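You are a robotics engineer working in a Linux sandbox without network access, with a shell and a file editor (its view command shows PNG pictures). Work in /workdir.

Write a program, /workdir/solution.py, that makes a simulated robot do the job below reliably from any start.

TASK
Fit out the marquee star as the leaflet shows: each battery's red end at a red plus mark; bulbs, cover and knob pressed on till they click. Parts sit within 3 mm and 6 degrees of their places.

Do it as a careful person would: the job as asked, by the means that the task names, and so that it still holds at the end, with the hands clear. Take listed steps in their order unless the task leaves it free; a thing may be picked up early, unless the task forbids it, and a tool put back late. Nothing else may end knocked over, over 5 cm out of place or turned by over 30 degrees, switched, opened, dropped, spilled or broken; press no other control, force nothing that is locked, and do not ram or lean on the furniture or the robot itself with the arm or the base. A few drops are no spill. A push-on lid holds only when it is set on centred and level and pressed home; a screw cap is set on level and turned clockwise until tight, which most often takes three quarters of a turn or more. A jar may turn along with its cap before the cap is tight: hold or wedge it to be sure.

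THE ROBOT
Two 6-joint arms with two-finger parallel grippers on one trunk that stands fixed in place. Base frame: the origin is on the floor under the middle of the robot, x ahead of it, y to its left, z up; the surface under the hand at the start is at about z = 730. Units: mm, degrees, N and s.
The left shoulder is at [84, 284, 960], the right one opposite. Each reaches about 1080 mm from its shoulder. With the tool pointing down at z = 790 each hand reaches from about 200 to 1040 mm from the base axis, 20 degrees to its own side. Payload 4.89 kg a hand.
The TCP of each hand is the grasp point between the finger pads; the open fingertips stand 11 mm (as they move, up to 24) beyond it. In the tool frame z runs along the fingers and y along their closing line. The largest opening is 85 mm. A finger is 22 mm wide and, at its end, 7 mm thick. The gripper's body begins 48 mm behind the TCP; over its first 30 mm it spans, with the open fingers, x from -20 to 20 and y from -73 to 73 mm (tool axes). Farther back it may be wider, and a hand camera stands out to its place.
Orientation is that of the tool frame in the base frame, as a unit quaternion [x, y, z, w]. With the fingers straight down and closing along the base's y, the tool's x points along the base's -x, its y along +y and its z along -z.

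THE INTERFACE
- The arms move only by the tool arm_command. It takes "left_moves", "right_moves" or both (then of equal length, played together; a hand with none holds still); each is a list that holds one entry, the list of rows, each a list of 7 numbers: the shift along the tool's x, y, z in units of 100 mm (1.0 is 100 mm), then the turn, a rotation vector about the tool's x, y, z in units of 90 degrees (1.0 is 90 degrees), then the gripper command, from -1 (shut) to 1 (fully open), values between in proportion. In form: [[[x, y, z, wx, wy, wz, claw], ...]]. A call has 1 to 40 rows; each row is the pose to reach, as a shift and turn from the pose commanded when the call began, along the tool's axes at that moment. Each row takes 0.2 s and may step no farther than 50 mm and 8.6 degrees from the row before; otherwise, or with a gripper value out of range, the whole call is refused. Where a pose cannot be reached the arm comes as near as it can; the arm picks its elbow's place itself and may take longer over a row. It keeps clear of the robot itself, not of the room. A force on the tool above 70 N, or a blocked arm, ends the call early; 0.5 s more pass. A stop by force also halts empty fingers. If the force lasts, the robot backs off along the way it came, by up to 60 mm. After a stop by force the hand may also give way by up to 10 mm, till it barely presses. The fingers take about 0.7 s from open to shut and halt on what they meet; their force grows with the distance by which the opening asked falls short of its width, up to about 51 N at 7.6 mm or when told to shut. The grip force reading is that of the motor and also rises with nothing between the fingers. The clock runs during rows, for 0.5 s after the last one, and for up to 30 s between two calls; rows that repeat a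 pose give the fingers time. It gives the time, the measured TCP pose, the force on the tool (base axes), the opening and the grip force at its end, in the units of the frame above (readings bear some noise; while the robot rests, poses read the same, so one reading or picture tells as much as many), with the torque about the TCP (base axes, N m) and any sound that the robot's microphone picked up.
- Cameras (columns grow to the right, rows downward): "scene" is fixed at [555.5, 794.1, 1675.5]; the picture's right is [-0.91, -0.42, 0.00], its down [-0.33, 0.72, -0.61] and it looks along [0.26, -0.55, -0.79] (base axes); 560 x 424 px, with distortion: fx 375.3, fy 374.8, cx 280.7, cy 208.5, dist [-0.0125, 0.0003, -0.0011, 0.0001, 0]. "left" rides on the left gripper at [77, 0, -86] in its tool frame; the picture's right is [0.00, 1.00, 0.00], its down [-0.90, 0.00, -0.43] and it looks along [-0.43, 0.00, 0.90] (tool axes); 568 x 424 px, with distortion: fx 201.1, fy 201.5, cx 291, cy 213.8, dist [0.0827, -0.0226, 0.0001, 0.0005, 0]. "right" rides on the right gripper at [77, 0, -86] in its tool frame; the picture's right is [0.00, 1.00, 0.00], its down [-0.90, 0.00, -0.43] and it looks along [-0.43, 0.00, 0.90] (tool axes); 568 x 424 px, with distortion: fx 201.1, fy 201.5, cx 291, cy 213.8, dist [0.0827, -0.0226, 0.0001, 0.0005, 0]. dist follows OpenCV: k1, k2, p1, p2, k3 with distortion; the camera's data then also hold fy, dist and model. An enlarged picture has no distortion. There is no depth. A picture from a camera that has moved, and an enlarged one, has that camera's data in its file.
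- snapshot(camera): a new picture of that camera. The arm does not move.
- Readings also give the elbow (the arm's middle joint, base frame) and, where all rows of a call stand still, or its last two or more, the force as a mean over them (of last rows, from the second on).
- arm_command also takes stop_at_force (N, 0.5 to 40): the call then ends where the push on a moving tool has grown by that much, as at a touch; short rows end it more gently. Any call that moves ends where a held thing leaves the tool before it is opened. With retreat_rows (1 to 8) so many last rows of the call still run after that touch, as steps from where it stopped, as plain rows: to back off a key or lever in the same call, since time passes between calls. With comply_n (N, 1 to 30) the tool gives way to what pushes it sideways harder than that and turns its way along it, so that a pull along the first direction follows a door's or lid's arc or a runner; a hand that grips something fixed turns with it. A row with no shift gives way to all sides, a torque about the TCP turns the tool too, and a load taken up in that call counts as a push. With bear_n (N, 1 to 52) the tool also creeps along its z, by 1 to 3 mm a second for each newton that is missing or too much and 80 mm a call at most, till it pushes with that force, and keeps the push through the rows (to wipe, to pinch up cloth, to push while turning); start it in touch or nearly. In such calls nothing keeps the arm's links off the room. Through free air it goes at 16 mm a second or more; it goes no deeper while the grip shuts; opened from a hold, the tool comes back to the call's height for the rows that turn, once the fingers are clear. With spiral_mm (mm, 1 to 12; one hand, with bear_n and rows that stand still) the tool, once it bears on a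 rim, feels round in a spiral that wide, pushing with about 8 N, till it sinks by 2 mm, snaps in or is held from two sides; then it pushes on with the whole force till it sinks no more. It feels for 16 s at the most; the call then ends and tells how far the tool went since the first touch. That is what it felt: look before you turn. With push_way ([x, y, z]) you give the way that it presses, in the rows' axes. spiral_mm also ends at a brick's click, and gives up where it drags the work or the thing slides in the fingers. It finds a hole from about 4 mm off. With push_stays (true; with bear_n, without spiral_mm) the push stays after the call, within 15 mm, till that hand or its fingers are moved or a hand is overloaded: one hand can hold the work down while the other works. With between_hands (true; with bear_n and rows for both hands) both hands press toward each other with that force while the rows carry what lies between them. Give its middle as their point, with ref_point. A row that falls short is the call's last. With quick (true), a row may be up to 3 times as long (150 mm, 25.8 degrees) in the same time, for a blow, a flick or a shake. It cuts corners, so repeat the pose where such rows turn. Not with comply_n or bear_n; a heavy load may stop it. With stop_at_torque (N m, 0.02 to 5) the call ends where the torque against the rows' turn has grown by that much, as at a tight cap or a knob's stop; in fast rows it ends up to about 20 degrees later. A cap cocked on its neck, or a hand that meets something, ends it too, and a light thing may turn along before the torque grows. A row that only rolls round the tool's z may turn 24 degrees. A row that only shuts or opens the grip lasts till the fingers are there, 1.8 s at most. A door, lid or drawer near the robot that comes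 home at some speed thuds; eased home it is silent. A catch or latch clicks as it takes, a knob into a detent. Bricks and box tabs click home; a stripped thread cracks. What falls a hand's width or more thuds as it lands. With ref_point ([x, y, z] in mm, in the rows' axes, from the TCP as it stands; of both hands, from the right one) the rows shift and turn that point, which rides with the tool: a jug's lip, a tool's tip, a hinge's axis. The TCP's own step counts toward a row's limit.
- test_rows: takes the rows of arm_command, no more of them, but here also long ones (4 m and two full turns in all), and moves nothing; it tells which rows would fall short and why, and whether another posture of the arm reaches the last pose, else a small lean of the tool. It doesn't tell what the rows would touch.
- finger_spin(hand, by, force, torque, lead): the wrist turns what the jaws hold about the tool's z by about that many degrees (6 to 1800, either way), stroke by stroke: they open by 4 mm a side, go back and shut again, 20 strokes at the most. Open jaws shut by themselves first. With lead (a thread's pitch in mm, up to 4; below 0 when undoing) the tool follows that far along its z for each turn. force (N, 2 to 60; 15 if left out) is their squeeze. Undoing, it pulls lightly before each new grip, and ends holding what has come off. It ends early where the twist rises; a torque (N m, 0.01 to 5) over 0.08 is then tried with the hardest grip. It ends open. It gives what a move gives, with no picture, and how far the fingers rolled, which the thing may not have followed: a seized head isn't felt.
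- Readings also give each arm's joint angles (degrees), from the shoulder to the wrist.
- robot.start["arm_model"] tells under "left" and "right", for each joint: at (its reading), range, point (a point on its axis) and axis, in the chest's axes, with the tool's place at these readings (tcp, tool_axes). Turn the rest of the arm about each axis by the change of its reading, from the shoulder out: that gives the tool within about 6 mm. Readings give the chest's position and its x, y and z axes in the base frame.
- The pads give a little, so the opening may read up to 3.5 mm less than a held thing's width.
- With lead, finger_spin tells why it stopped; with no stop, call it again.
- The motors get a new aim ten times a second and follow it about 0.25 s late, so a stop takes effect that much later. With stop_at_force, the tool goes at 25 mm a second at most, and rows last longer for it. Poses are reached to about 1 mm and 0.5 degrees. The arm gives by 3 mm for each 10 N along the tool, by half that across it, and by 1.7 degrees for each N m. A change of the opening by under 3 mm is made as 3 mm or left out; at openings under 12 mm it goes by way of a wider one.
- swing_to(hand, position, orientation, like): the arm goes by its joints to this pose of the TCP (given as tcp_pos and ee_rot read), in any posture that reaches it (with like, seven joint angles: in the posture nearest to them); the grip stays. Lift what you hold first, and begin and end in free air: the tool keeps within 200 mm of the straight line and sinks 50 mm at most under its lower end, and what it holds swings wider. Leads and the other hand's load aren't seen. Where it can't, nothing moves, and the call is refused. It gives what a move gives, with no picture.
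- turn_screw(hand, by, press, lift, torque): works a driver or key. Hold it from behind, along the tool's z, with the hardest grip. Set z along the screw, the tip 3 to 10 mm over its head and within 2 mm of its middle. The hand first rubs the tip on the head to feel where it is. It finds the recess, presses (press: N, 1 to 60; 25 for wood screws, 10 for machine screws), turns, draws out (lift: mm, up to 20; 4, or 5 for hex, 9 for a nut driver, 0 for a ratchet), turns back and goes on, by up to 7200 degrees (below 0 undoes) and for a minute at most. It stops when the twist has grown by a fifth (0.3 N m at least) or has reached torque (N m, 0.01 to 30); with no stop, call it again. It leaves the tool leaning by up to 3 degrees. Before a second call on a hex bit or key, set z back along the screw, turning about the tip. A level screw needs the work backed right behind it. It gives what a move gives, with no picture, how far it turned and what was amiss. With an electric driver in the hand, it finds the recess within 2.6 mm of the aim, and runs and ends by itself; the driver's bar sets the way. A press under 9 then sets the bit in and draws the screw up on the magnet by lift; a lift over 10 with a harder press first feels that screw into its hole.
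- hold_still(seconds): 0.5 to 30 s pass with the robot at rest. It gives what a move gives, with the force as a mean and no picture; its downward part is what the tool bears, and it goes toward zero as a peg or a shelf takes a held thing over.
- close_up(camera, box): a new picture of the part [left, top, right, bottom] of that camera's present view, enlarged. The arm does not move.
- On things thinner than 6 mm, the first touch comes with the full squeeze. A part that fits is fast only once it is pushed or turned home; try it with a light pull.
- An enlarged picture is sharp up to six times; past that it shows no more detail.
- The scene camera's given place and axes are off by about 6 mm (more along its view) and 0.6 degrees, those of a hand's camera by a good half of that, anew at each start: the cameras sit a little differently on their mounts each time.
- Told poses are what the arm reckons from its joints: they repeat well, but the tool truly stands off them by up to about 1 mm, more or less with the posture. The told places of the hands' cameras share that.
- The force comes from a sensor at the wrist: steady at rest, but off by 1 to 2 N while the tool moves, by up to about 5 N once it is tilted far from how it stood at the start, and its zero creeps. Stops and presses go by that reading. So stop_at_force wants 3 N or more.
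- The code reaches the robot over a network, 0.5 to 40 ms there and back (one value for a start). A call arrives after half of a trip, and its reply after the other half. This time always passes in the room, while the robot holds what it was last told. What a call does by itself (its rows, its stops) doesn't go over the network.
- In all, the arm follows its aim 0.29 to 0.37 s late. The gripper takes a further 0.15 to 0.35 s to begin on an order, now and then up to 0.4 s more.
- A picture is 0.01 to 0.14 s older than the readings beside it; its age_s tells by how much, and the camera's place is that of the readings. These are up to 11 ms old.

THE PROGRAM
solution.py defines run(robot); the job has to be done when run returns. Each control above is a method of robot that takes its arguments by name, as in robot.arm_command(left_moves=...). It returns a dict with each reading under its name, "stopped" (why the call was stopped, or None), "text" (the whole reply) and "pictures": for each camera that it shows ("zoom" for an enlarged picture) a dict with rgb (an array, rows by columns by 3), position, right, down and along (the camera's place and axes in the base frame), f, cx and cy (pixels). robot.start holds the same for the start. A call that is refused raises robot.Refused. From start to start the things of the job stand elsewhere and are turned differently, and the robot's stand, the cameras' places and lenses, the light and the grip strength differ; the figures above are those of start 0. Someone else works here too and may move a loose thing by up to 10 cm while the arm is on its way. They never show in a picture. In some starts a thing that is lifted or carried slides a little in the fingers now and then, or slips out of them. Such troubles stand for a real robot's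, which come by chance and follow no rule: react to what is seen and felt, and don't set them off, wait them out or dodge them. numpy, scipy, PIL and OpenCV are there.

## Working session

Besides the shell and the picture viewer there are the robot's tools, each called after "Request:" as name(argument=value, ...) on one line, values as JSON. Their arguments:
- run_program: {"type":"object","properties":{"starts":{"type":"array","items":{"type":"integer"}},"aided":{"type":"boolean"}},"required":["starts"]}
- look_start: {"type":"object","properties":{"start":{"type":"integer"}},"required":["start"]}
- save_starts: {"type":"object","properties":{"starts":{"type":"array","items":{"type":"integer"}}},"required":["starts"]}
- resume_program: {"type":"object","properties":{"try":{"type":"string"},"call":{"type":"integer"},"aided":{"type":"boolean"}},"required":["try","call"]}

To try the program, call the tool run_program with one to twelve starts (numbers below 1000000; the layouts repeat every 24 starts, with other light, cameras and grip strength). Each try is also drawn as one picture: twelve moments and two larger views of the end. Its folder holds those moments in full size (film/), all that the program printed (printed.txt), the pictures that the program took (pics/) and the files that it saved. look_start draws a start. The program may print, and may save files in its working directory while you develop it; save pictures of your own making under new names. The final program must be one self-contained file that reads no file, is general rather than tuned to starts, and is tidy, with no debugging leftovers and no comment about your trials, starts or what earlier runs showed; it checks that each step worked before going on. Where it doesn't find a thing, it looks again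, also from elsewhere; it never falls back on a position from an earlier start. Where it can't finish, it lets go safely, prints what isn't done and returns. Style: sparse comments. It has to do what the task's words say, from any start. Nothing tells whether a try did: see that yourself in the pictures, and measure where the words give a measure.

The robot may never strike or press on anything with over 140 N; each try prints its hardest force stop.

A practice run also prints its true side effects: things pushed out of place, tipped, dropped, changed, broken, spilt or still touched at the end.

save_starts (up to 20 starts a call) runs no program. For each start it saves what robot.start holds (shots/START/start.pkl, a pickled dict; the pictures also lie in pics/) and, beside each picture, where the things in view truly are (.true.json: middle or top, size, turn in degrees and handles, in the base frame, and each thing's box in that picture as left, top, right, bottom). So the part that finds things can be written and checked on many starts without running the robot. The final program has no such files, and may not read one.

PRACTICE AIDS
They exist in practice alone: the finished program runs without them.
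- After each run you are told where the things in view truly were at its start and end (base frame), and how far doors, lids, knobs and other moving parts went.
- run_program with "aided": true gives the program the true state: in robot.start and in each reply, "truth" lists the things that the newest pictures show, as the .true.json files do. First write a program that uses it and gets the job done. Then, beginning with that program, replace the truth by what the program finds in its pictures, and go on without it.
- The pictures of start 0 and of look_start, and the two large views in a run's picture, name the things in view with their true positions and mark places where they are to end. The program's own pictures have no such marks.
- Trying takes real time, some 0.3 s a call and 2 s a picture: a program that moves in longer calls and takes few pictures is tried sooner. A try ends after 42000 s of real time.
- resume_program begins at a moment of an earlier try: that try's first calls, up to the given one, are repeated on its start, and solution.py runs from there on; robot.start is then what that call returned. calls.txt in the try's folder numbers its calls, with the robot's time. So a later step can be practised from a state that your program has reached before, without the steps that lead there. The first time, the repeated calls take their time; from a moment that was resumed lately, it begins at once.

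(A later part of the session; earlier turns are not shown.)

```bash
cd /workdir && cat src/a_base.py src/b_outline.py
```

```text
import functools
import itertools
import re

import cv2
import numpy as np
from scipy import ndimage
from scipy.optimize import least_squares
from scipy.spatial.transform import Rotation

X, Y, Z = np.eye(3)
TABLE = 730.0
CAMERA_AT = (77.0, 0.0, -85.7)


class Trouble(Exception):
    """A step did not work."""


class OutOfReach(Trouble):
    pass


class OutOfSight(Trouble):
    pass


class NotFound(Trouble):
    pass


# ---------------------------------------------------------------- geometry

def unit(v):
    return v / np.linalg.norm(v, axis=-1, keepdims=True)


def turn(axis, degrees):
    return Rotation.from_rotvec(np.asarray(axis, float) * degrees, degrees=True).as_matrix()


def heading(degrees):
    return np.array([np.cos(np.radians(degrees)), np.sin(np.radians(degrees)), 0.0])


def bearing(v):
    return np.degrees(np.arctan2(v[1], v[0]))


def angle(a, b):
    return np.degrees(np.arccos(np.clip(unit(a) @ unit(b), -1, 1)))


def wrap(degrees, period=360):
    return (degrees + period / 2) % period - period / 2


def axes_from(z, x):
    """Right-handed axes with this z and an x as near as possible to the given one."""
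    z = unit(z)
    y = unit(np.cross(z, x))
    return np.column_stack([np.cross(y, z), y, z])


class Pose:
    def __init__(self, p=(0, 0, 0), R=None):
        self.p = np.array(p, float)
        self.R = np.eye(3) if R is None else np.array(R, float)
        self.x, self.y, self.z = self.R.T

    def __matmul__(self, other):
        return Pose(self(other.p), self.R @ other.R)

    def __call__(self, points):
        return np.asarray(points, float) @ self.R.T + self.p

    def inv(self):
        return Pose(-self.R.T @ self.p, self.R.T)

    def shifted(self, by):
        return Pose(self.p + by, self.R)


class View:
    """A picture, with the place of the camera as told and as corrected by its hand's calibration."""

    def __init__(self, picture, arm):
        self.rgb = np.asarray(picture["rgb"], np.uint8)
        self.shades = self.rgb.astype(np.float32) / 255
        axes = axes_from(np.array(picture["along"]), np.array(picture["right"]))
        self.told = Pose(picture["position"] + arm.bias, axes)
        self.f = np.array([picture["f"], picture.get("fy", picture["f"])])
        self.c = np.array([picture["cx"], picture["cy"]])
        self.dist = np.array(picture.get("dist", np.zeros(5)), float)
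        self.arm, self.opening = arm, arm.opening

    def colours(self):
        return Colours(self)

    @property
    def pose(self):
        return self.told @ self.arm.correction

    @property
    def tool(self):
        return self.told @ self.arm.mount.inv()

    def project(self, points):
        pose = self.pose
        q = (np.asarray(points, float) - pose.p) @ pose.R
        depth = np.maximum(q[..., 2], 1.0)
        x, y = q[..., 0] / depth, q[..., 1] / depth
        if self.dist.any():
            k1, k2, p1, p2, k3 = self.dist
            r2 = np.minimum(x * x + y * y, 3.2)
            k = 1 + r2 * (k1 + r2 * (k2 + r2 * k3))
            x, y = x * k + 2 * p1 * x * y + p2 * (r2 + 2 * x * x), y * k + p1 * (r2 + 2 * y * y) + 2 * p2 * x * y
        return np.stack([x, y], -1) * self.f + self.c

    def rays(self, pixels):
        matrix = np.array([[self.f[0], 0, self.c[0]], [0, self.f[1], self.c[1]], [0, 0, 1]])
        xy = cv2.undistortPoints(np.asarray(pixels, float).reshape(-1, 1, 2), matrix, self.dist).reshape(-1, 2)
        return unit(np.column_stack([xy, np.ones(len(xy))]) @ self.pose.R.T)

    def on_level(self, pixels, z):
        rays, eye = self.rays(pixels), self.pose.p
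        return eye + rays * ((z - eye[2]) / rays[:, 2:])

    def scale_at(self, point):
        """Pixels to the mm."""
        return self.f[0] / max((point - self.pose.p) @ self.pose.z, 20)

    def shows(self, pixels, margin=2):
        size = np.array(self.rgb.shape[1::-1])
        return np.all((pixels >= margin) & (pixels <= size - 1 - margin), -1)


# ---------------------------------------------------------------- the arms

class Arm:
    def __init__(self, robot, side):
        self.robot, self.side = robot, side
        self.bias, self.correction, self.white = np.zeros(3), Pose(), np.ones(3, np.float32)
        self.skew, self.claw, self.clicked = np.zeros(3), 1.0, False
        self.part = self.held = self.width = None
        start = self.read(robot.start)
        self.lens = View(start["pictures"][side], self)
        self.mount = Pose(CAMERA_AT, self.pose.R.T @ self.lens.told.R)
        model = start["arm_model"][side]
        point, across = np.array(model["point"]), np.array(model["axis"][1])
        flat = point - np.outer(point @ across, across)
        self.shoulder = point[0] + start["chest position"]
        self.upper, self.fore = np.linalg.norm(flat[3] - flat[1]), np.linalg.norm(flat[4] - flat[3])
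        self.offset = (point[5] - point[0]) @ across
        to_tcp = np.array(model["tcp"]) - point[5]
        self.link = abs(to_tcp @ model["axis"][5])
        self.hand = abs(to_tcp @ model["axis"][6])

    def read(self, reply):
        self.reply = reply
        axes = Rotation.from_quat(reply[self.side + "_ee_rot"]).as_matrix()
        self.pose = Pose(reply[self.side + "_tcp_pos"] + self.bias + self.skew, axes)
        self.opening = reply[self.side + "_opening"]
        self.clicked |= bool(re.search("heard.*(snap|click)", reply.get("text", "")))
        return reply

    def wrist(self, p, z):
        """The wrist's middle, the normal of the arm's plane and the direction of the last link."""
        middle = p - self.hand * z
        out = middle - self.shoulder
        swing = bearing(out) - np.degrees(np.arcsin(np.clip(self.offset / np.hypot(*out[:2]), -1, 1)))
        across = heading(swing + 90)
        return middle, across, unit(np.cross(z, across))

    def roll(self, pose):
        link = self.wrist(pose.p, pose.z)[2]
        return np.degrees(np.arctan2(np.cross(-link, pose.x) @ pose.z, -link @ pose.x))

    def rolled(self, p, z, roll):
        return Pose(p, axes_from(z, -self.wrist(p, z)[2]) @ turn(Z, roll))

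    def slack(self, pose):
        """By how many mm the arm could stretch further."""
        middle, across, link = self.wrist(pose.p, pose.z)
        return self.upper + self.fore - np.linalg.norm(middle - self.link * link - self.offset * across - self.shoulder)

    def reaches(self, pose):
        return 14 < self.slack(pose) < 520 and abs(self.roll(pose)) < 168

    def between(self, a, b, step=40.0):
        """Poses from a to b on a straight line, with the wrist rolling the way its joint allows."""
        roll_a, roll_b = self.roll(a), self.roll(b)
        n = max(1, int(np.ceil(np.linalg.norm(b.p - a.p) / step)))
        while True:
            way = [self.rolled(a.p + s * (b.p - a.p), unit(a.z + s * (b.z - a.z)), roll_a + s * (roll_b - roll_a))
                   for s in np.arange(1, n + 1) / n]
            worst = max(np.degrees(Rotation.from_matrix(u.R.T @ v.R).magnitude()) for u, v in zip([a] + way, way))
            if worst < 8.2:
                return way
            n = max(n + 1, int(np.ceil(n * worst / 8.0)))

    def command(self, poses, **options):
        back = self.pose.inv()
        rows = []
        for pose in poses:
            step = back @ pose
            rows.append([*map(float, step.p / 100), *map(float, Rotation.from_matrix(step.R).as_rotvec(degrees=True) / 90), self.claw])
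        return self.read(self.robot.arm_command(**{self.side + "_moves": [rows]}, **options))

    def go(self, *goals, step=40.0, rest=1, **options):
        """Moves through the goals; tells whether the arm got there without a stop."""
        way = []
        for goal in goals:
            way += self.between(way[-1] if way else self.pose, goal, step)
        way += [way[-1]] * rest
        while way:
            n = 1
            while n < min(40, len(way)) and Rotation.from_matrix(self.pose.R.T @ way[n].R).magnitude() < 2.6:
                n += 1
            if self.command(way[:n], **options)["stopped"]:
                return False
            way = way[n:]
        return True

    def move(self, *goals, **options):
        if not self.go(*goals, **options):
            raise Trouble(self.reply["stopped"])

    def rise(self, mm):
        self.go(self.pose.shifted(mm * Z), step=10, rest=0)

    def bear(self, force, poses):
        self.command(poses, bear_n=force, push_way=list(map(float, -Z @ self.pose.R)))

    def holds(self):
        return self.part is not None and self.opening > self.width - 5

    def set_opening(self, mm):
        self.claw = float(np.clip(mm / 42.5 - 1, -1, 1))

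    def grip(self, mm):
        self.set_opening(mm)
        self.command([self.pose] * 3)

    def viewed(self, picture):
        """Takes in a picture, and brings the readings of the tool in line with the camera's place."""
        view = View(picture, self)
        self.skew = self.skew + view.tool.p - self.pose.p
        self.read(self.reply)
        return view

    def snapshot(self):
        return self.viewed(self.robot.snapshot(camera=self.side)["pictures"][self.side])

    def close_up(self, point, radius):
        """An enlarged picture of the ball of this radius about the point."""
        self.lens.told = self.pose @ self.mount
        pixels = self.lens.project(point + radius * BALL)
        size = np.array(self.lens.rgb.shape[1::-1])
        half = size / 2 * np.clip(np.max(np.ptp(pixels, axis=0) / size), 1 / 6, 0.95)
        middle = np.clip((pixels.min(0) + pixels.max(0)) / 2, half, size - half)
        box = [int(round(v)) for v in (*(middle - half), *(middle + half))]
        return self.viewed(self.robot.close_up(camera=self.side, box=box)["pictures"]["zoom"])

    def aimed(self, point, distance, R, off=0.0):
        """The tool pose with axes R whose camera has the point that far ahead, off degrees above its middle."""
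        ahead = self.mount.R @ turn(X, off) @ Z
        return Pose(point - R @ (self.mount.p + distance * ahead), R)


BALL = unit(np.array([v for v in itertools.product((-1.0, 0.0, 1.0), repeat=3) if any(v)]))


def leaning(way, tilt):
    """Tool axes pointing down and by tilt degrees toward the bearing way, the camera on the side away from it."""
    return turn(Z, way) @ turn(Y, 180 - tilt)


# ---------------------------------------------------------------- shapes and their outlines

def box(xs, ys, zs):
    return np.array(list(itertools.product(xs, ys, zs)), float)


def lathe(profile, n=28):
    """Points of a body turned about z; the profile lists (radius, z)."""
    a = np.arange(n) * 2 * np.pi / n
    return np.concatenate([np.column_stack([r * np.cos(a), r * np.sin(a), np.full(n, z)]) for r, z in profile])


def fingertip(opening):
    """How far the fingertips stand beyond the TCP."""
    return np.sqrt(57.15 ** 2 - (opening / 2 - 5.1) ** 2) - 32.4


def finger_bodies(opening):
    tip, y = fingertip(opening), opening / 2
    bodies = [box((-21, 21), (-30, 30), (-60, -47))]
    for s in (1, -1):
        bodies += [box((-12, 12), (s * (y - 1), s * (y + 9)), (tip - 38, tip + 1)),
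                   box((-9, 9), (s * y, s * (y + 15)), (tip - 38, tip - 5)),
                   np.vstack([box((-16, 16), (s * y, s * (y + 32)), (tip - 38,)), box((-21, 21), (s * 6, s * 72), (-75,))])]
    return bodies


def silhouette(view, bodies, grow=0):
    mask = np.zeros(view.rgb.shape[:2], np.uint8)
    for body in bodies:
        hull = cv2.convexHull(np.clip(view.project(body), -20000, 20000).round().astype(np.int32))
        cv2.fillConvexPoly(mask, hull, 1)
    return cv2.dilate(mask, np.ones((2 * grow + 1,) * 2, np.uint8)) > 0


def behind_fingers(view, grow=2):
    return silhouette(view, [view.tool(body) for body in finger_bodies(view.opening)], grow)


class Outline:
    """The outline of a convex body in a picture whose likeness is high inside the body and low around it."""

    def __init__(self, view, likeness, body, hidden=None, beside=(), least=0.12, seen=None):
        self.view, self.likeness, self.body = view, likeness, body
        self.hidden = behind_fingers(view) if hidden is None else hidden
        self.beside, self.least, self.seen = beside, least, seen

    def match(self, bodies, reach):
        """Looks for the edge within reach mm of where the bodies put it."""
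        view, points = self.view, bodies[self.body]
        pixels = view.project(points)
        self.scale = view.scale_at(points.mean(0))
        hull = cv2.convexHull(pixels.astype(np.float32), returnPoints=False).ravel()
        sides = pixels[np.roll(hull, -1)] - pixels[hull]
        lengths = np.linalg.norm(sides, axis=1) + 1e-9
        ends = np.cumsum(lengths)
        n = int(np.clip(ends[-1] / max(2.5, 1.2 * self.scale), 12, 120))
        along = (np.arange(n) + 0.5) * ends[-1] / n
        k = np.searchsorted(ends, along)
        self.i, self.j, self.s = hull[k], np.roll(hull, -1)[k], 1 - (ends[k] - along)[:, None] / lengths[k, None]
        normal = sides[k, ::-1] * [1, -1] / lengths[k, None]
        spots = self.spots(bodies)
        at = view.project(spots)
        width = int(np.ceil(max(reach * self.scale, 2.0))) + 4
        offsets = np.arange(-width, width + 0.1, 0.5)
        lines = (at[:, None] + offsets[:, None] * normal[:, None]).astype(np.float32)
        likeness, rgb = (cv2.remap(image, lines, None, cv2.INTER_LINEAR, borderMode=cv2.BORDER_REPLICATE)
                         for image in (self.likeness, view.shades))
        drop = -12 * ndimage.gaussian_filter1d(likeness, 4.5, axis=1, order=1, mode="nearest")
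        contrast = 5 * np.linalg.norm(ndimage.gaussian_filter1d(rgb, 1.6, axis=1, order=1, mode="nearest"), axis=2)
        peak = contrast >= ndimage.maximum_filter1d(contrast, 3, axis=1)
        score = np.clip(drop, 0, 0.6) * np.sqrt(np.minimum(contrast, 0.3)) * peak * (1 - 0.6 * (offsets / width) ** 2)
        best, rows = 8 + np.argmax(score[:, 8:-8], axis=1), np.arange(n)
        a, b, c = (contrast[rows, best + d] for d in (-1, 0, 1))
        shift = offsets[best] + 0.5 * np.clip((a - c) / np.minimum(2 * (a - 2 * b + c), -1e-6), -1, 1)
        edge = at + shift[:, None] * normal
        hidden = self.hidden | silhouette(view, [bodies[m] for m in self.beside], 2) if self.beside else self.hidden
        free = view.shows(at) & view.shows(edge)
        for uv in (at, edge):
            uv = np.clip(uv.round().astype(int), 0, np.array(hidden.shape[::-1]) - 1)
            free &= ~hidden[uv[:, 1], uv[:, 0]]
        if self.seen:
            free &= self.seen(spots, view.pose.p)
        good = free & peak[rows, best] & (b > 0.04) & (drop[rows, best] > self.least)
        self.sought = int(free.sum())
        self.i, self.j, self.s, self.normal, self.edge = self.i[good], self.j[good], self.s[good], normal[good], edge[good]

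    def spots(self, bodies):
        points = bodies[self.body]
        return points[self.i] * (1 - self.s) + points[self.j] * self.s

    def misfit(self, bodies):
        return np.sum((self.view.project(self.spots(bodies)) - self.edge) * self.normal, 1) / self.scale


def fit_outlines(outlines, bodies_at, spread, reaches=(4, 2, 1), extra=None, start=None):
    """Finds the numbers x, each within about its spread of zero, for which bodies_at(x) fits the outlines."""
    spread = np.array(spread, float)
    x = np.zeros(len(spread)) if start is None else np.array(start, float)
    for reach in reaches:
        bodies = bodies_at(x)
        for outline in outlines:
            outline.match(bodies, reach)
        matched = [outline for outline in outlines if len(outline.i)]
        soft = max(0.25, reach / 4)

        def residuals(x):
            bodies = bodies_at(x)
            r = np.concatenate([outline.misfit(bodies) for outline in matched] + [[]])
            return np.concatenate([np.sign(r) * soft * np.sqrt(np.log1p((r / soft) ** 2)), x / spread, extra(x) if extra else []])

        x = least_squares(residuals, x, method="lm", max_nfev=12 * (len(x) + 1), xtol=1e-4, ftol=1e-4).x
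    bodies = bodies_at(x)
    for outline in outlines:
        outline.agreed = int(np.sum(np.abs(outline.misfit(bodies)) < max(0.7, 0.8 / outline.scale)))
    return x


def agreement(outlines):
    """The share of the visible outline that lies on an edge."""
    return sum(o.agreed for o in outlines) / max(sum(o.sought for o in outlines), 10)


def is_certain(outlines):
    return agreement(outlines) > 0.58 and sum(o.agreed for o in outlines) > 40


def nudged(pose, x):
    """The pose shifted by x[:3] mm and turned about its origin by x[3:6] degrees."""
    return Pose(pose.p + x[:3], Rotation.from_rotvec(x[3:6], degrees=True).as_matrix() @ pose.R)
```

```bash
cd /workdir && cat src/c_star.py src/d_parts.py
```

```text
# ---------------------------------------------------------------- the star
# Its frame stands on the table under the middle socket, with x toward the tip opposite the base.

SOCKET_TOP, RIM_TOP, BASE_TOP, BAY_TOP = 21.0, 26.0, 21.8, 28.3
SOCKETS = np.array([[0.0, 0, 0]] + [r * heading(72 * k) for r in (50, 100) for k in range(5)])
SOCKET = lathe([(9.4, 11.8), (9.4, SOCKET_TOP)], 24)
BAY_AT, SHAFT_AT = np.array([-140.0, 35, 0]), np.array([-140.0, -55, 0])
BAY = box((-22, 22), (-31, 31), (BASE_TOP, BAY_TOP)) + BAY_AT
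BASE = box((-170, -110), (-100, 100), (0, BASE_TOP))


def star_polygon(tip, notch):
    return np.array([(notch if k % 2 else tip) * heading(36 * k) for k in range(10)])


def over_rim(spots, eye, star):
    """Which spots inside the star are not hidden by its rim."""
    spots, eye = star.inv()(spots), star.inv()(eye)
    crossing = spots + (eye - spots) * ((RIM_TOP - spots[:, 2:]) / (eye[2] - spots[:, 2:]))
    inner = star_polygon(137, 66.5)[:, :2].astype(np.float32)
    return np.array([cv2.pointPolygonTest(inner, (float(x), float(y)), False) > 0 for x, y, _ in crossing], bool)


class Plan:
    """A map of the table seen from above: rows run along x, columns along y."""

    def __init__(self, xs, ys, cell):
        self.cell, self.corner = cell, np.array([xs[0], ys[0]], float)
        x, y = np.meshgrid(np.arange(*xs, cell), np.arange(*ys, cell), indexing="ij")
        self.xy = np.stack([x, y], -1).astype(float)
        self.shape = x.shape

    def index(self, points):
        ij = np.round((np.asarray(points)[..., :2] - self.corner) / self.cell).astype(int)
        return np.clip(ij[..., 0], 0, self.shape[0] - 1), np.clip(ij[..., 1], 0, self.shape[1] - 1)

    def polygon(self, points, convex=True):
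        corners = np.round((np.asarray(points)[:, 1::-1] - self.corner[::-1]) / self.cell * 8).astype(np.int32)
        mask = np.zeros(self.shape, np.uint8)
        cv2.fillPoly(mask, [cv2.convexHull(corners) if convex else corners], 1, shift=3)
        return mask > 0

    def seen(self, view, z, image=None):
        """The picture laid on the level z, and where it shows that level."""
        points = np.dstack([self.xy, np.full(self.shape, z)])
        pixels = view.project(points).astype(np.float32)
        u, v = pixels[..., 0], pixels[..., 1]
        valid = view.shows(pixels) & (unit(points - view.pose.p) @ view.pose.z > 0.5)
        valid &= cv2.remap(behind_fingers(view, 5).astype(np.uint8), u, v, cv2.INTER_NEAREST) == 0
        return cv2.remap(view.rgb if image is None else image, u, v, cv2.INTER_LINEAR), valid


def star_template(yaw):
    plan, pose = Plan((-200, 201), (-200, 201), 4), Pose(R=turn(Z, yaw))
    pale = plan.polygon(pose(star_polygon(125, 62)), False) | plan.polygon(pose(BASE))
    around = ndimage.binary_dilation(pale, iterations=6) & ~ndimage.binary_dilation(pale, iterations=1)
    dark = plan.polygon(pose(BAY))
    for at in SOCKETS:
        dark |= plan.polygon(pose(SOCKET + at))
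    pale &= ~dark
    return (pale / pale.sum() - 0.5 * dark / dark.sum() - 0.5 * around / around.sum()).astype(np.float32)


def spot_star(view, yaws):
    """The star's rough pose by its pale face and base."""
    plan = Plan((450, 1300), (-550, 750), 4)
    rgb, valid = plan.seen(view, TABLE + 15)
    if valid.sum() < 3000:
        return None
    low = rgb.min(2).astype(np.float32)
    pale = np.where(valid, np.clip(low / np.percentile(low[valid], 97), 0.45, 0.8) - 0.6, -0.05).astype(np.float32) / 0.35
    best = (0.2, None)
    for yaw in yaws:
        _, score, _, (j, i) = cv2.minMaxLoc(cv2.filter2D(pale, -1, star_template(yaw), borderType=cv2.BORDER_CONSTANT))
        if score > best[0]:
            best = (score, Pose([*plan.xy[i, j], TABLE], turn(Z, yaw)))
    return best[1]


def darkness(view):
    value = view.rgb.max(2).astype(np.float32)
    return 1 - value / np.percentile(value, 85)


def star_bodies(star):
    return [star(SOCKET + at) for at in SOCKETS] + [star(BAY)]


def star_outlines(view, star, filled=(), covered=False):
    """Outlines of the empty sockets and of the open battery bay."""
    dark, hidden, eye = darkness(view), behind_fingers(view, 4), view.pose.p
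    outlines = [Outline(view, dark, k, hidden, seen=lambda spots, eye: over_rim(spots, eye, star))
                for k in range(len(SOCKETS)) if k not in filled and view.shows(view.project(star(SOCKETS[k] + 15 * Z)))]
    return outlines + ([] if covered else [Outline(view, dark, len(SOCKETS), hidden)])


def slid(star, x):
    return Pose(star.p + x[:3], turn(Z, x[3]) @ star.R)


def calibrate(arm, views, star):
    """Fits the mount of the arm's camera and the star's pose to views from all round; gives the star, or None."""
    groups = [star_outlines(view, star) for view in views]

    def bodies_at(x):
        arm.correction = nudged(Pose(), x[4:])
        return star_bodies(slid(star, x))

    x = fit_outlines(sum(groups, []), bodies_at, [20, 20, 3, 5, 4, 4, 4, 0.5, 0.5, 0.5], (9, 6, 3, 1.5, 1))
    if len(groups) > 2 and min(map(agreement, groups)) > 0.6:
        return slid(star, x)
    arm.correction = Pose()


def white_of(views, star):
    """The colour cast of a camera, from the star's white base."""
    spots = star(box((-160, -140, -125), (-35, -25, -15, 80), (BASE_TOP,)))
    shades = []
    for view in views:
        pixels = view.project(spots)
        u, v = pixels[view.shows(pixels)].round().astype(int).T
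        rgb = cv2.blur(view.rgb, (5, 5))[v, u].astype(np.float32)
        rgb = rgb[(rgb.max(1) < 250) & (rgb.min(1) > 100)]
        shades += list(rgb / rgb.mean(1, keepdims=True))
    return np.median(shades, 0) if shades else np.ones(3, np.float32)


# ---------------------------------------------------------------- colours

def chroma(rgb):
    share = np.asarray(rgb, np.float32)
    share = share / (share.sum(-1, keepdims=True) + 12)
    red, green, blue = np.moveaxis(share, -1, 0)
    return (red - green) * 0.707 + 1j * (red + green - 2 * blue) * 0.408


WOOD, MAT = chroma((177, 149, 112)), chroma((97, 82, 77))
# Each paint with its range of tones, in degrees round from the wood's tone.
PAINTS = {"yellow": ((205, 178, 67), 12, 50), "green": ((82, 158, 89), 60, 132), "teal": ((72, 166, 170), 134, 167),
          "blue": ((71, 126, 202), 168, 198), "purple": ((113, 81, 154), 200, 250), "pink": ((228, 140, 177), 252, 305),
          "red": ((184, 60, 57), 306, 331), "orange": ((213, 121, 69), 332, 351)}


class Colours:
    def __init__(self, view):
        rgb = cv2.GaussianBlur(view.rgb.astype(np.float32), (0, 0), 0.6) / view.arm.white
        self.chroma, self.value = chroma(rgb), rgb.mean(2)
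        self.metal = (np.clip(1.1 - np.abs(self.chroma / WOOD), 0, 1) * np.clip(self.value / 130, 0, 1)).astype(np.float32)
        self.free = ~behind_fingers(view, 3)
        tone = np.degrees(np.angle(self.chroma / WOOD - 0.5)) % 360
        self.masks, self.gleam = {}, disc(round(view.f[0] / 90))
        for paint, (_, low, high) in PAINTS.items():
            mask = (tone >= low - 1) & (tone < high + 1) & (self.strength(paint) > 0.45) & (self.value > 22) & self.free
            self.masks[paint] = cv2.morphologyEx(mask.astype(np.uint8), cv2.MORPH_OPEN, np.ones((3, 3), np.uint8)) > 0

    def strength(self, paint):
        full = chroma(PAINTS[paint][0])
        ground = WOOD * np.clip((full / WOOD).real, 0, 1)
        return ((self.chroma - ground) / (full - ground)).real

    def likeness(self, paints):
        maps = []
        for paint in paints:
            aside = np.abs(((self.chroma - WOOD / 2) / (chroma(PAINTS[paint][0]) - WOOD / 2)).imag)
            maps.append(np.clip(self.strength(paint) - 1.5 * np.maximum(aside - 0.25, 0), -0.3, 1))
        return np.max(maps, 0).astype(np.float32)

    def mask(self, paints):
        """Where these paints are, with the gaps filled that gleams and stems leave in them."""
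        mask = np.any([self.masks[paint] for paint in paints], 0).astype(np.uint8)
        mask = cv2.morphologyEx(mask, cv2.MORPH_CLOSE, self.gleam)
        hulls = np.zeros_like(mask)
        for contour in cv2.findContours(mask, cv2.RETR_EXTERNAL, cv2.CHAIN_APPROX_SIMPLE)[0]:
            hull = cv2.convexHull(contour)
            if cv2.contourArea(contour) > 0.35 * cv2.contourArea(hull):
                cv2.fillConvexPoly(hulls, hull, 1)
        mask |= hulls & (self.metal > 0.5)
        return ndimage.binary_fill_holes(cv2.morphologyEx(mask, cv2.MORPH_CLOSE, self.gleam))

    def grounds(self):
        """Where the picture shows wood (1) or a dark mat (2)."""
        tint = cv2.blur(np.dstack([self.chroma.real, self.chroma.imag]), (3, 3)) @ np.array([1, 1j]) / WOOD
        wood = (np.abs(np.angle(tint, deg=True)) < 11) & (np.abs(tint) > 0.55) & (np.abs(tint) < 1.5) & self.free
        bright = np.percentile(self.value[wood], 70) if wood.sum() > 500 else 170
        mat = (np.abs(tint - MAT / WOOD) < 0.33) & (self.value < 0.76 * bright) & (self.value > 0.2 * bright)
        return np.where(mat, 2, wood).astype(np.uint8)


# ---------------------------------------------------------------- the parts
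# A part's z is its axis: from a bulb's stem to its dome, from the knob's hole to its top, toward a battery's red end.

class Kind:
    def __init__(self, name, body, thickness, stem=()):
        self.name, self.body, self.thickness = name, body, thickness
        self.pieces = [body] + list(stem)
        self.solid = np.vstack(self.pieces)
        self.middle = (body.min(0) + body.max(0)) / 2


def rounded_box(half_x, half_y, height, r):
    ball = lathe([(r * np.cos(a), r * np.sin(a)) for a in np.radians([-75, -30, 0, 30, 75])], 8)
    return (box((r - half_x, half_x - r), (r - half_y, half_y - r), (r - 0.3, height - r))[:, None] + ball).reshape(-1, 3)


BULB = Kind("bulb", lathe([(13, 0), (13.85, 1), (13.85, 16.5), (12.7, 20.3), (9.9, 23.6), (5.5, 26), (1, 27)]), (9.5, 19),
            [lathe([(5.5, 0), (5.5, -8), (3.3, -11)], 16)])
KNOB = Kind("knob", lathe([(11, 0), (11, 16.1), (9.5, 18)]), (6, 16))
BATTERY = Kind("battery", lathe([(5.5, -24.7), (7, -23.2), (7, 23.2), (5.5, 24.7)], 20), (4, 9.4))
COVER = Kind("cover", rounded_box(34.5, 25.6, 19.3, 3), (12, 40))
SORTS = [(BULB, (paint,)) for paint in ("yellow", "red", "blue", "orange", "purple", "green")] + [
    (BATTERY, ("blue", "red")), (KNOB, ("pink",)), (COVER, ("teal",))]


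class Part:
    """A loose part: first only spotted, with a pose once it has been fitted to close views."""

    def __init__(self, sort, at, rating=0.0):
        self.sort, (self.kind, self.paints) = sort, sort
        self.at, self.rating, self.pose = np.array(at, float), rating, None
        self.failures, self.moves, self.blocked = 0, 0, []

    def put(self, pose):
        self.pose, self.at = pose, pose(self.kind.middle)


def spots_of(view, sort):
    """The middles (pixels) of the patches that are as thick as a part of this sort, each with its thickness."""
    kind, paints = sort
    mask = view.colours.mask(paints[:1])
    labels, _ = ndimage.label(mask)
    inside = cv2.distanceTransform(mask.astype(np.uint8), cv2.DIST_L2, 5)
    found = []
    for label, window in enumerate(ndimage.find_objects(labels), 1):
        v, u = np.nonzero(labels[window] == label)
        pixels = np.column_stack([u + window[1].start, v + window[0].start])
        if len(pixels) < 20 or view.rays(pixels[:1])[0, 2] > -0.3:
            continue
        scale = view.scale_at(view.on_level(pixels.mean(0), TABLE + 20)[0])
        radius = (inside[pixels[:, 1], pixels[:, 0]] + 0.3) / scale
        span = 17.5 if kind is BULB else 60
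        left = np.ones(len(pixels), bool)
        while left.any():
            k = np.argmax(radius * left)
            if not kind.thickness[0] <= radius[k] <= kind.thickness[1]:
                break
            distance = np.linalg.norm(pixels - pixels[k], axis=1) / scale
            found.append((pixels[distance < span].mean(0), radius[k]))
            left &= distance > 1.25 * span
    return found


def painted_at(view, sort, at):
    """Whether the view has the sort's paint about this point; None if it does not show the point."""
    ball = at + 16 * BALL
    near = silhouette(view, [ball])
    if (at - view.pose.p) @ view.pose.z < 40 or not view.shows(view.project(ball)).all() or not view.colours.free[near].all():
        return None
    return bool(view.colours.mask(sort[1][:1])[near].mean() > 0.03)


def meeting(views, pixels):
    """The point nearest to the rays through these pixels, and by how much they miss it."""
    rays = [view.rays(uv)[0] for view, uv in zip(views, pixels)]
    across = [np.eye(3) - np.outer(ray, ray) for ray in rays]
    point = np.linalg.lstsq(sum(across), sum(a @ view.pose.p for a, view in zip(across, views)), rcond=None)[0]
    return point, max(np.linalg.norm(a @ (point - view.pose.p)) for a, view in zip(across, views))


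def overlap(view, mask, body):
    """How well the body's silhouette covers the mask about it, from 0 to 1."""
    pixels = view.project(body)
    pad = 7 * view.scale_at(body.mean(0))
    (u0, v0), (u1, v1) = np.clip([pixels.min(0) - pad, pixels.max(0) + pad], 0, mask.shape[::-1]).astype(int)
    if min(u1 - u0, v1 - v0) < 3:
        return 0.0
    drawn = np.zeros((v1 - v0, u1 - u0), np.uint8)
    cv2.fillConvexPoly(drawn, cv2.convexHull(np.clip(pixels - (u0, v0), -9999, 9999).round().astype(np.int32)), 1)
    drawn, seen = (drawn > 0) & view.colours.free[v0:v1, u0:u1], mask[v0:v1, u0:u1]
    return np.sum(drawn & seen) / max(np.sum(drawn | seen), 1)


def part_outline(view, sort, body=0, **options):
    others = view.colours.mask([paint for paint in PAINTS if paint not in sort[1] + ("yellow", "orange")])
    hidden = ~view.colours.free | (cv2.morphologyEx(others.astype(np.uint8), cv2.MORPH_OPEN, np.ones((9, 9), np.uint8)) > 0)
    return Outline(view, view.colours.likeness(sort[1]), body, hidden, **options)


def refine(views, sort, pose, spread, reaches=(3, 1.5, 1)):
    """The pose fitted to the part's outline in the views, and the agreement."""
    kind = sort[0]
    outlines = [part_outline(view, sort, beside=range(1, len(kind.pieces))) for view in views]
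    stems = [Outline(view, view.colours.metal, 1, beside=(0,)) for view in views if kind is BULB]
    about, back = pose @ Pose(kind.middle), Pose(-kind.middle)
    x = fit_outlines(outlines + stems, lambda x: list(map(nudged(about, x) @ back, kind.pieces)), spread, reaches)
    return nudged(about, x) @ back, agreement(outlines)


def attitudes(kind):
    if kind is COVER:
        return [turn(Z, yaw) @ lean for yaw in range(0, 180, 10) for lean in (np.eye(3), turn(X, 90), turn(Y, 90))]
    rings = [(0, 360), (30, 45), (60, 30), (90, 15), (120, 30), (150, 45), (180, 360)]
    return [turn(Z, yaw) @ turn(Y, tilt) for tilt, step in rings for yaw in range(0, 360, step)]


def stem_shown(view, paint, pose):
    """From 1 where the view has metal in the place of the bulb's stem, by 0 where that is hidden, to -1 where it has paint."""
    body, stem = (silhouette(view, [pose(piece)]) for piece in BULB.pieces)
    bare = stem & (~body | ((view.pose.p - pose.p) @ pose.z < 0))
    return np.sum(view.colours.metal[bare] - view.colours.masks[paint][bare]) / max(stem.sum(), 1)


def measure(views, sort, at):
    """The pose of the part that is seen at this point, or None if no such part fits there."""
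    kind, paints = sort
    patch = np.array([0, 0, -6.5]) if kind is BATTERY else kind.middle - (kind is BULB) * Z
    masks = [view.colours.mask(paints) for view in views]

    def cover(pose):
        return np.mean([overlap(view, mask, pose(kind.body)) for view, mask in zip(views, masks)])

    def fitted(guess):
        pose, agreed = refine(views, sort, guess, [8, 8, 8, 30, 30, 30], (4, 3, 1.5, 1))
        covered = cover(pose)
        stem = np.mean([stem_shown(view, paints[0], pose) for view in views]) if kind is BULB else 0
        likely = agreed > 0.5 and covered > 0.6 and pose(kind.solid)[:, 2].min() > TABLE - 4
        return likely * (agreed + covered + stem / 2), pose

    tried, fits = [], []
    for guess in sorted((Pose(at - R @ patch, R) for R in attitudes(kind)), key=cover, reverse=True):
        if len(tried) < (12 if kind is BULB else 4) and all(angle(guess.z, other.z) > 40 for other in tried):
            tried.append(guess)
            fits.append(fitted(guess))
            if len(tried) > 2 and max(score for score, _ in fits) > 2.05:
                break
    fits.sort(key=lambda fit: -fit[0])
    flipped = [fitted(pose @ Pose(19 * Z, turn(X, 180))) for _, pose in fits[:2] if kind is BULB]
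    score, pose = max(fits + flipped, key=lambda fit: fit[0])
    return pose if score else None


def parts_in(views):
    """The parts that both close views show."""
    parts = []
    for sort in SORTS:
        first, second = (spots_of(view, sort) for view in views[:2])
        for spot, _ in first:
            pairs = [meeting(views[:2], (spot, other)) for other, _ in second]
            pairs = [(miss, at) for at, miss in pairs if miss < 6 and TABLE - 5 < at[2] < TABLE + 55]
            if pairs:
                parts.append(Part(sort, min(pairs, key=lambda pair: pair[0])[1]))
    return parts


def hole_shown(view, pose):
    """Whether the knob's end that faces the camera has the hole, and which end that is (-1 for the pose's bottom)."""
    facing = unit(view.pose.p - pose(KNOB.middle)) @ pose.z
    if abs(facing) < 0.45:
        return None, 0
    end = 18.0 if facing > 0 else 0.0
    value = cv2.blur(view.colours.value, (3, 3))
    middle, ring = (cv2.remap(value, view.project(pose(lathe([(r, end) for r in radii], 16)))[None].astype(np.float32), None,
                              cv2.INTER_LINEAR) for radii in ((1, 2, 3, 4), (7,)))
    return np.percentile(middle, 10) < 0.9 * np.percentile(ring, 30), np.sign(facing)
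```

```bash
cd /workdir && cat src/e_desk.py src/f_plan.py
```

```text
# ---------------------------------------------------------------- the table and what stands on it

BOARD_TOP, RACK_TOP, CLUTTER_TOP, TALL = 9.0, 20.0, 14.0, 900.0
MARGINS = (0, 2, 4, 6, 10, 16)


def disc(radius):
    return cv2.getStructuringElement(cv2.MORPH_ELLIPSE, (2 * radius + 1,) * 2)


def grown(mask, cells):
    change = cv2.dilate if cells > 0 else cv2.erode
    return change(mask.astype(np.uint8), disc(abs(cells))) > 0


def patches(mask, least):
    labels, _ = ndimage.label(mask)
    sizes = np.bincount(labels.ravel())
    return [labels == k for k in np.argsort(-sizes) if k and sizes[k] >= least]


class Desk(Plan):
    def __init__(self):
        super().__init__((200, 1450), (-900, 1000), 2)
        self.top = self.boards = self.racks = self.bare = self.clutter = np.zeros(self.shape, bool)
        self.fixed = np.zeros(self.shape, np.float32)

    def oblong(self, mask):
        (x, y), size, yaw = cv2.minAreaRect(self.xy[mask].astype(np.float32))
        return self.polygon(cv2.boxPoints(((x, y), size, yaw)))

    def star_area(self, star):
        return self.polygon(star(star_polygon(146, 71)), False) | self.polygon(star(BASE))

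    def learn(self, views, star):
        """Finds the table top, the boards with their racks, and what stands high."""
        wood, mat, rack, beside_rack, pale, seen = np.zeros((6, *self.shape), bool)
        for view in views:
            grounds = view.colours.grounds()
            ground, valid = self.seen(view, TABLE, grounds)
            wood |= valid & (ground == 1)
            seen |= valid
            white = (np.abs(view.colours.chroma) < 0.04) & (view.colours.value > 90)
            pale |= valid & (self.seen(view, TABLE, white.astype(np.uint8))[0] > 0)
            ground, valid = self.seen(view, TABLE + BOARD_TOP, grounds)
            mat |= valid & (ground == 2)
            ground, valid = self.seen(view, TABLE + RACK_TOP, grounds)
            rack |= valid & (ground == 1)
            beside_rack |= valid & (ground == 2)
        own = self.star_area(star)
        level = grown(grown(grown(grown(wood | mat | own, 2), -2), -8), 8)
        top = next((patch for patch in patches(level, 20000) if patch[self.index(star.p)]), None)
        if top is None:
            raise Trouble("the table top was not seen")
        x, y = self.xy[..., 0], self.xy[..., 1]
        front = np.median(x[top.argmax(0), 0][top.any(0)])
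        near = top[(x[:, 0] > front + 20) & (x[:, 0] < front + 260)]
        right, left = np.median(y[0, near.argmax(1)]), np.median(y[0, ::-1][near[:, ::-1].argmax(1)])
        self.top = (x > front) & (y > right) & (y < left) & (x < x[top].max())
        self.boards = np.zeros(self.shape, bool)
        for patch in patches(grown(grown(mat & self.top & (x < front + 400) & ~grown(own, 4), -3), 3), 5000):
            self.boards |= grown(self.oblong(patch), 1)
        self.racks = np.zeros(self.shape, bool)
        for patch in patches(grown(grown(rack & ~beside_rack & ~mat & grown(self.boards, -2), -2), 2), 150):
            self.racks |= self.oblong(patch)
        self.racks &= ~grown(beside_rack, -1)
        self.bare = self.top & np.where(self.boards, mat, wood)
        behind = self.top & (x > star.p[0] + 100) & ~grown(own | self.boards, 6)
        self.clutter = behind & grown(grown(~self.bare, -1), 1) & (x > front + 440)
        for patch in patches(grown(grown(grown(grown(pale & ~wood & behind, 2), -2), -6), 6), 2500):
            slope = np.cumsum(np.maximum.accumulate(grown(patch, 3), 0), 0) * self.cell * 1.2
            self.fixed = np.maximum(self.fixed, np.where(slope > 0, slope + 6, 0).astype(np.float32))
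            self.top = self.top & (slope == 0)
        # The room round the table: wall and shelf, the chair's back, and the bag on the chair with its handles.
        self.fixed[(x < front - 190) & (y > left - 285)] = 90
        self.fixed[(x < front - 300) & (y > left - 230)] = 250
        self.fixed[(x > front + 680) | (x > front + 350) & (y < right - 12) | (x < front - 60) & (y > left + 5)] = TALL

    def revise(self, views):
        """Close views show the racks more exactly."""
        seen = [self.seen(view, TABLE + RACK_TOP, view.colours.grounds()) for view in views]
        wood = np.all([valid & (ground == 1) for ground, valid in seen], 0) & grown(self.boards, -4)
        mat = np.any([valid & (ground == 2) for ground, valid in seen], 0)
        self.racks = (self.racks | grown(grown(wood, -3), 3)) & ~grown(grown(mat, -1), 1)

    def explain(self, point):
        """What looked like clutter about this point is a part."""
        self.clutter = self.clutter & (np.linalg.norm(self.xy - point[:2], axis=2) > 42)

    def ground(self, point):
        return TABLE + BOARD_TOP * self.boards[self.index(point)]

    def relief(self, star, bodies):
        """The heights of everything, with the star and these convex bodies."""
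        height = np.max([self.fixed, RACK_TOP * self.racks, BOARD_TOP * self.boards, CLUTTER_TOP * self.clutter], 0).astype(np.float32)
        rim = self.polygon(star(star_polygon(146, 71)), False)
        height[rim] = RIM_TOP
        height[self.polygon(star(star_polygon(135, 65.5)), False)] = 12
        height += TABLE
        shaft = lathe([(3, BASE_TOP), (3, 34)], 8) + SHAFT_AT
        for body in [star(BASE), star(shaft)] + star_bodies(star) + list(bodies):
            levels = np.linspace(body[:, 2].mean(), body[:, 2].max(), 4)
            for low, high in zip([0, *levels[1:3]], levels[1:]):
                area = self.polygon(body[body[:, 2] >= low])
                height[area] = np.maximum(height[area], high)
        return Relief(self, height)


class Relief:
    def __init__(self, plan, height):
        self.plan = plan
        self.heights = np.stack([cv2.dilate(height, disc(margin // plan.cell)) for margin in MARGINS])

    def gaps(self, points):
        i, j = self.plan.index(points)
        return points[:, 2] - self.heights[:, i, j]

    def room(self, points):
        """About how many mm of room the points have; a gap from above counts for more, as heights are known well."""
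        return np.minimum(np.array(MARGINS)[:, None] + 1.0, 2.5 * self.gaps(points)).max(0).min()

    def lift(self, points):
        """By how much the points have to rise to pass well over everything."""
        return max(0.0, 14 - self.gaps(points)[-1].min(), TABLE + 57 - points[:, 2].min())


@functools.lru_cache(None)
def hand_points(opening):
    """Points on the gripper and its camera, in the tool's frame."""
    tip, y = fingertip(opening), opening / 2
    back = tip - np.arange(3, 40, 4.0)
    finger = np.vstack([box(np.linspace(-11, 11, 7), (y + 0.5, y + 3.5, y + 7), (tip,)),
                        box((-11, 11), (y + 0.5, y + 3.5, y + 7), back),
                        box((-7.5, -2.5, 2.5, 7.5), (y + 10, y + 13), back[1:] + 1),
                        box((-15, 0, 15), y + np.arange(0, 16, 5), (tip - 38, tip - 50)),
                        box((-12, 0, 12), y + np.arange(20, 34, 6), (tip - 44, tip - 54)),
                        box((-21, 21), np.linspace(6, y + 14, 6), (tip - 62, -60, -80)),
                        box((-15, 15), (y + 38, 70), (-55, -80))])
    camera = np.vstack([box((x,), (-19, -6, 6, 19), (z,)) for x, z in ((62, -89), (76, -83), (91, -77), (97, -92), (103, -106))])
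    return np.vstack([finger, finger * (1, -1, 1), camera, lathe([(54, z) for z in (-77, -90, -108, -130, -160, -195)], 30)])


def arm_points(arm, pose, opening):
    middle, across, link = arm.wrist(pose.p, pose.z)
    joint = middle - arm.link * link
    forearm = joint - arm.offset * across
    span = forearm - arm.shoulder
    bend = np.arccos(np.clip((span @ span + arm.fore ** 2 - arm.upper ** 2) / (2 * arm.fore * np.linalg.norm(span)), -1, 1))
    to_elbow = -arm.fore * turn(across, np.degrees(bend)) @ unit(span)
    joints = np.array([middle, joint, (joint + forearm) / 2, *(forearm + s * to_elbow for s in (0, 0.2, 0.45, 0.7, 1))])
    return np.vstack([pose(hand_points(round(opening))), (joints[:, None] + 58 * BALL).reshape(-1, 3)])


# ---------------------------------------------------------------- seats and grips

# As on the leaflet: the middle, then each ring anticlockwise from the tip opposite the base.
BULB_PAINTS = ("yellow",) + 2 * ("red", "blue", "orange", "purple", "green")
SLOT_X = 11.5
GAP = 4.5
# How far above its seat a part is clear of it, and how far above it the part is let go.
ENTRY = {BULB: 12.5, BATTERY: 10.5, KNOB: 15.5, COVER: 10.5}
STANDOFF = {BULB: 2.8, BATTERY: 3.4, KNOB: 4.5, COVER: 3.2}
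# Where round its seat a part is tried in turn: along the pads, and across them.
CROSS = np.array([(0, 0), (1, 0), (-1, 0), (0, 1), (0, -1)])
SEARCH = {BULB: np.vstack([3 * CROSS, [(5.5, 0), (-5.5, 0)]]), KNOB: 2 * CROSS, BATTERY: [(x, 0) for x in (0, 1.2, -1.2, 2.4, -2.4)],
          COVER: 1.2 * np.vstack([CROSS, [(1, 1), (-1, -1), (1, -1), (-1, 1)]])}
# The tilts at which a part may be let go on the table, each with the one at which it comes to rest.
STANCES = {BULB: [(90, 90), (65, 90), (108, 90)], KNOB: [(0, 0), (90, 90), (108, 90)], BATTERY: [(90, 90)], COVER: [(0, 0)]}


class Seat:
    def __init__(self, name, sort, pose, socket=None):
        self.name, self.sort, self.kind, self.pose, self.socket = name, sort, sort[0], pose, socket
        self.done = False


def leaflet_steps(plus_sides):
    """The seats in the star's frame, step by step."""
    bulbs = [Seat(f"{place} {paint} bulb", (BULB, (paint,)), Pose(at + (SOCKET_TOP + 2) * Z), k) for k, (at, paint, place) in
             enumerate(zip(SOCKETS, BULB_PAINTS, ["middle"] + ["inner"] * 5 + ["outer"] * 5))]
    batteries = [Seat(f"{place} battery", (BATTERY, ("blue", "red")),
                      Pose(BAY_AT + (x, -0.5 * side, BASE_TOP + 7), axes_from(side * Y, -Z)))
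                 for place, x, side in zip(("far", "near"), (SLOT_X, -SLOT_X), plus_sides)]
    knob = Seat("knob", (KNOB, ("pink",)), Pose(SHAFT_AT + BASE_TOP * Z))
    cover = Seat("cover", (COVER, ("teal",)), Pose(BAY_AT + BASE_TOP * Z, turn(Z, 90)))
    return [bulbs[:1], bulbs[1:6], bulbs[6:], batteries, [knob, cover]]


def plus_sides(views, star):
    """Toward which side of the star the red plus mark lies in the far and in the near slot."""
    def redness(x, y):
        spots = star(box((x - 3, x + 3), (y - 3, y + 3), (BASE_TOP,)) + BAY_AT)
        pixels = [(view, view.project(spots).round().astype(int)) for view in views]
        return sum(view.colours.strength("red")[uv[:, 1], uv[:, 0]].mean() for view, uv in pixels if view.shows(uv).all())
    return [1 if redness(x, 19) > redness(x, -19) else -1 for x in (SLOT_X, -SLOT_X)]


class Grip:
    """The tool's pose in a part's frame: tilted from the part's axis, with the fingertips depth mm past a point on it."""

    def __init__(self, width, height, tilt, depth, roll=0, cost=0.0, spin=0):
        R = leaning(spin, tilt) @ turn(Z, roll)
        self.tool = Pose(height * Z - (fingertip(width) - depth) * R[:, 2], R)
        self.width, self.cost = width, cost


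def seating_grips(kind):
    """Grips in which a part can go into its seat."""
    if kind is BATTERY:
        return [Grip(14, 0, tilt, 2.6 - abs(tilt - 90) / 12, roll, abs(tilt - 90) / 4) for tilt in (90, 78, 102) for roll in (0, 180)]
    if kind is COVER:
        return [Grip(width, 10, tilt, 3 - tilt / 8, cost=cost + tilt / 8, spin=spin)
                for width, spin, cost in ((51, 0, 0), (69, 90, 1.5)) for tilt in (0, 15)]
    if kind is KNOB:
        return [Grip(22, 11, 35, 5), Grip(22, 11, 25, 5, cost=0.5), Grip(22, 5, 35, -1, cost=0.7)]
    return [Grip(27.5, 11, 35, 5), Grip(27.5, 11, 25, 5, cost=0.5)]


def moving_grips(kind):
    """Grips in which a part can be laid down elsewhere."""
    if kind not in (BULB, KNOB):
        return seating_grips(kind)
    width, low, deep = (27.5, 8, 4) if kind is BULB else (22, 12, -1)
    across = [Grip(width, 9, tilt, depth - abs(tilt - 90) / 15, roll, (5.5 - depth) / 3 + abs(tilt - 90) / 50)
              for tilt in (90, 70, 110, 55, 125) for depth in (5.5, 3) for roll in (0, 180)]
    from_top = [Grip(width, 11, tilt, 5, cost=0.5) for tilt in (0, 20, 35)[kind is BULB:]]
    from_below = [Grip(width, low, tilt, deep, roll, cost) for tilt, cost in ((145, 1), (160, 2.5)) for roll in (0, 180)]
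    ends = kind.solid[:, 2]
    by_ends = [Grip(np.ptp(ends), (ends.min() + ends.max()) / 2, 90, depth, roll, cost)
               for depth, cost in ((6, 1.5), (3.5, 2.5)) for roll in (90, 270)]
    return across + from_top + from_below + by_ends


def alike(kind, pose, step=12):
    """The poses in which a part looks the same."""
    if kind is COVER:
        return [pose, pose @ Pose(R=turn(Z, 180))]
    level = Pose(pose.p, axes_from(pose.z, -Z if abs(pose.z[2]) < 0.99 else X))
    return [level @ Pose(R=turn(Z, spin)) for spin in range(0, 360, step)]


def posture_cost(arm, pose):
    """Grows toward the ends of the arm's reach; None beyond them or with the fingers too flat."""
    if pose.z[2] > -0.4 or abs(pose.y[2]) > 0.45 or not arm.reaches(pose):
        return None
    sideways = abs(pose.z @ arm.wrist(pose.p, pose.z)[1])
    return (4 * abs(pose.y[2]) + max(0, 50 - arm.slack(pose)) / 30 + max(0, abs(arm.roll(pose)) - 120) / 60
            + 15 * max(0, sideways - 0.8))


def best_pose(arm, poses, opening, relief, enough=7):
    """The pose with the most room and the easiest posture: (cost, room, pose), or None."""
    best = None
    for pose in poses:
        cost = posture_cost(arm, pose)
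        if cost is not None and (best is None or cost - enough < best[0]):
            room = relief.room(arm_points(arm, pose, opening))
            cost -= min(room, enough) + min(room, 17) / 20
            if best is None or cost < best[0]:
                best = (cost, room, pose)
    return best


def seat_poses(seat, star):
    pose = star @ seat.pose
    return [pose] if seat.kind is BATTERY else alike(seat.kind, pose)


def seating(arm, seat, star, tool, width, relief):
    """The best tool pose for setting in a part that is held with the tool so placed in its frame."""
    poses = [(pose @ tool).shifted(STANDOFF[seat.kind] * Z) for pose in seat_poses(seat, star)]
    best = best_pose(arm, poses, width + 4, relief)
    return best if best and best[1] > -6 else None


def picking(arm, part, grip, relief):
    """The best tool pose for taking a part, other than those that have failed."""
    poses = [pose @ grip.tool for pose in alike(part.kind, part.pose)]
    poses = [pose for pose in poses if all(angle(pose.z, old.z) > 8 or 8 < angle(pose.y, old.y) < 172 for old in part.blocked)]
    return best_pose(arm, poses, min(85, grip.width + 2 * GAP), relief)


def fingering(arm, point, relief):
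    """A tool pose in which the shut fingertips rest on the point, or None."""
    least, best = np.inf, None
    for tilt, way in itertools.product((0, 15, 25, 35, 45), range(0, 360, 15)):
        R = leaning(way, tilt)
        pose = Pose(point - R @ (10 * (tilt > 0), 0, fingertip(0) - 0.4 * (tilt > 0)), R)
        option = best_pose(arm, [pose], 0, relief, enough=4)
        if option and option[1] > 2:
            cost = option[0] + tilt / 30 + angle(pose.y, arm.pose.y) / 100
            if cost < least:
                least, best = cost, pose
    return best


def squared(kind, held):
    """A part's pose in the tool's frame once the pads have squared it between them."""
    if abs(held.z[1]) > 0.7:
        R = axes_from(held.z * Y, Z)
    else:
        R = axes_from(held.z * (1, 0, 1), Z if kind is BATTERY else np.cross(Y, held.z))
    if kind is COVER:
        R = min((R @ turn(Z, spin) for spin in (0, 90, 180, 270)), key=lambda R: angle(R[:, 0], held.x))
    across = (kind.solid - kind.middle) @ R[1]
    return Pose(held(kind.middle) * (1, 0, 1) - R @ kind.middle - (across.min() + across.max()) / 2 * Y, R)


def resting(kind, spot, yaw, tilt):
    """The pose of a part that touches the ground at this spot, with its axis that far from upright."""
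    R = turn(Z, yaw) @ turn(Y, tilt)
    return Pose(spot - R @ kind.middle - ((kind.solid - kind.middle) @ R[2]).min() * Z, R)
```

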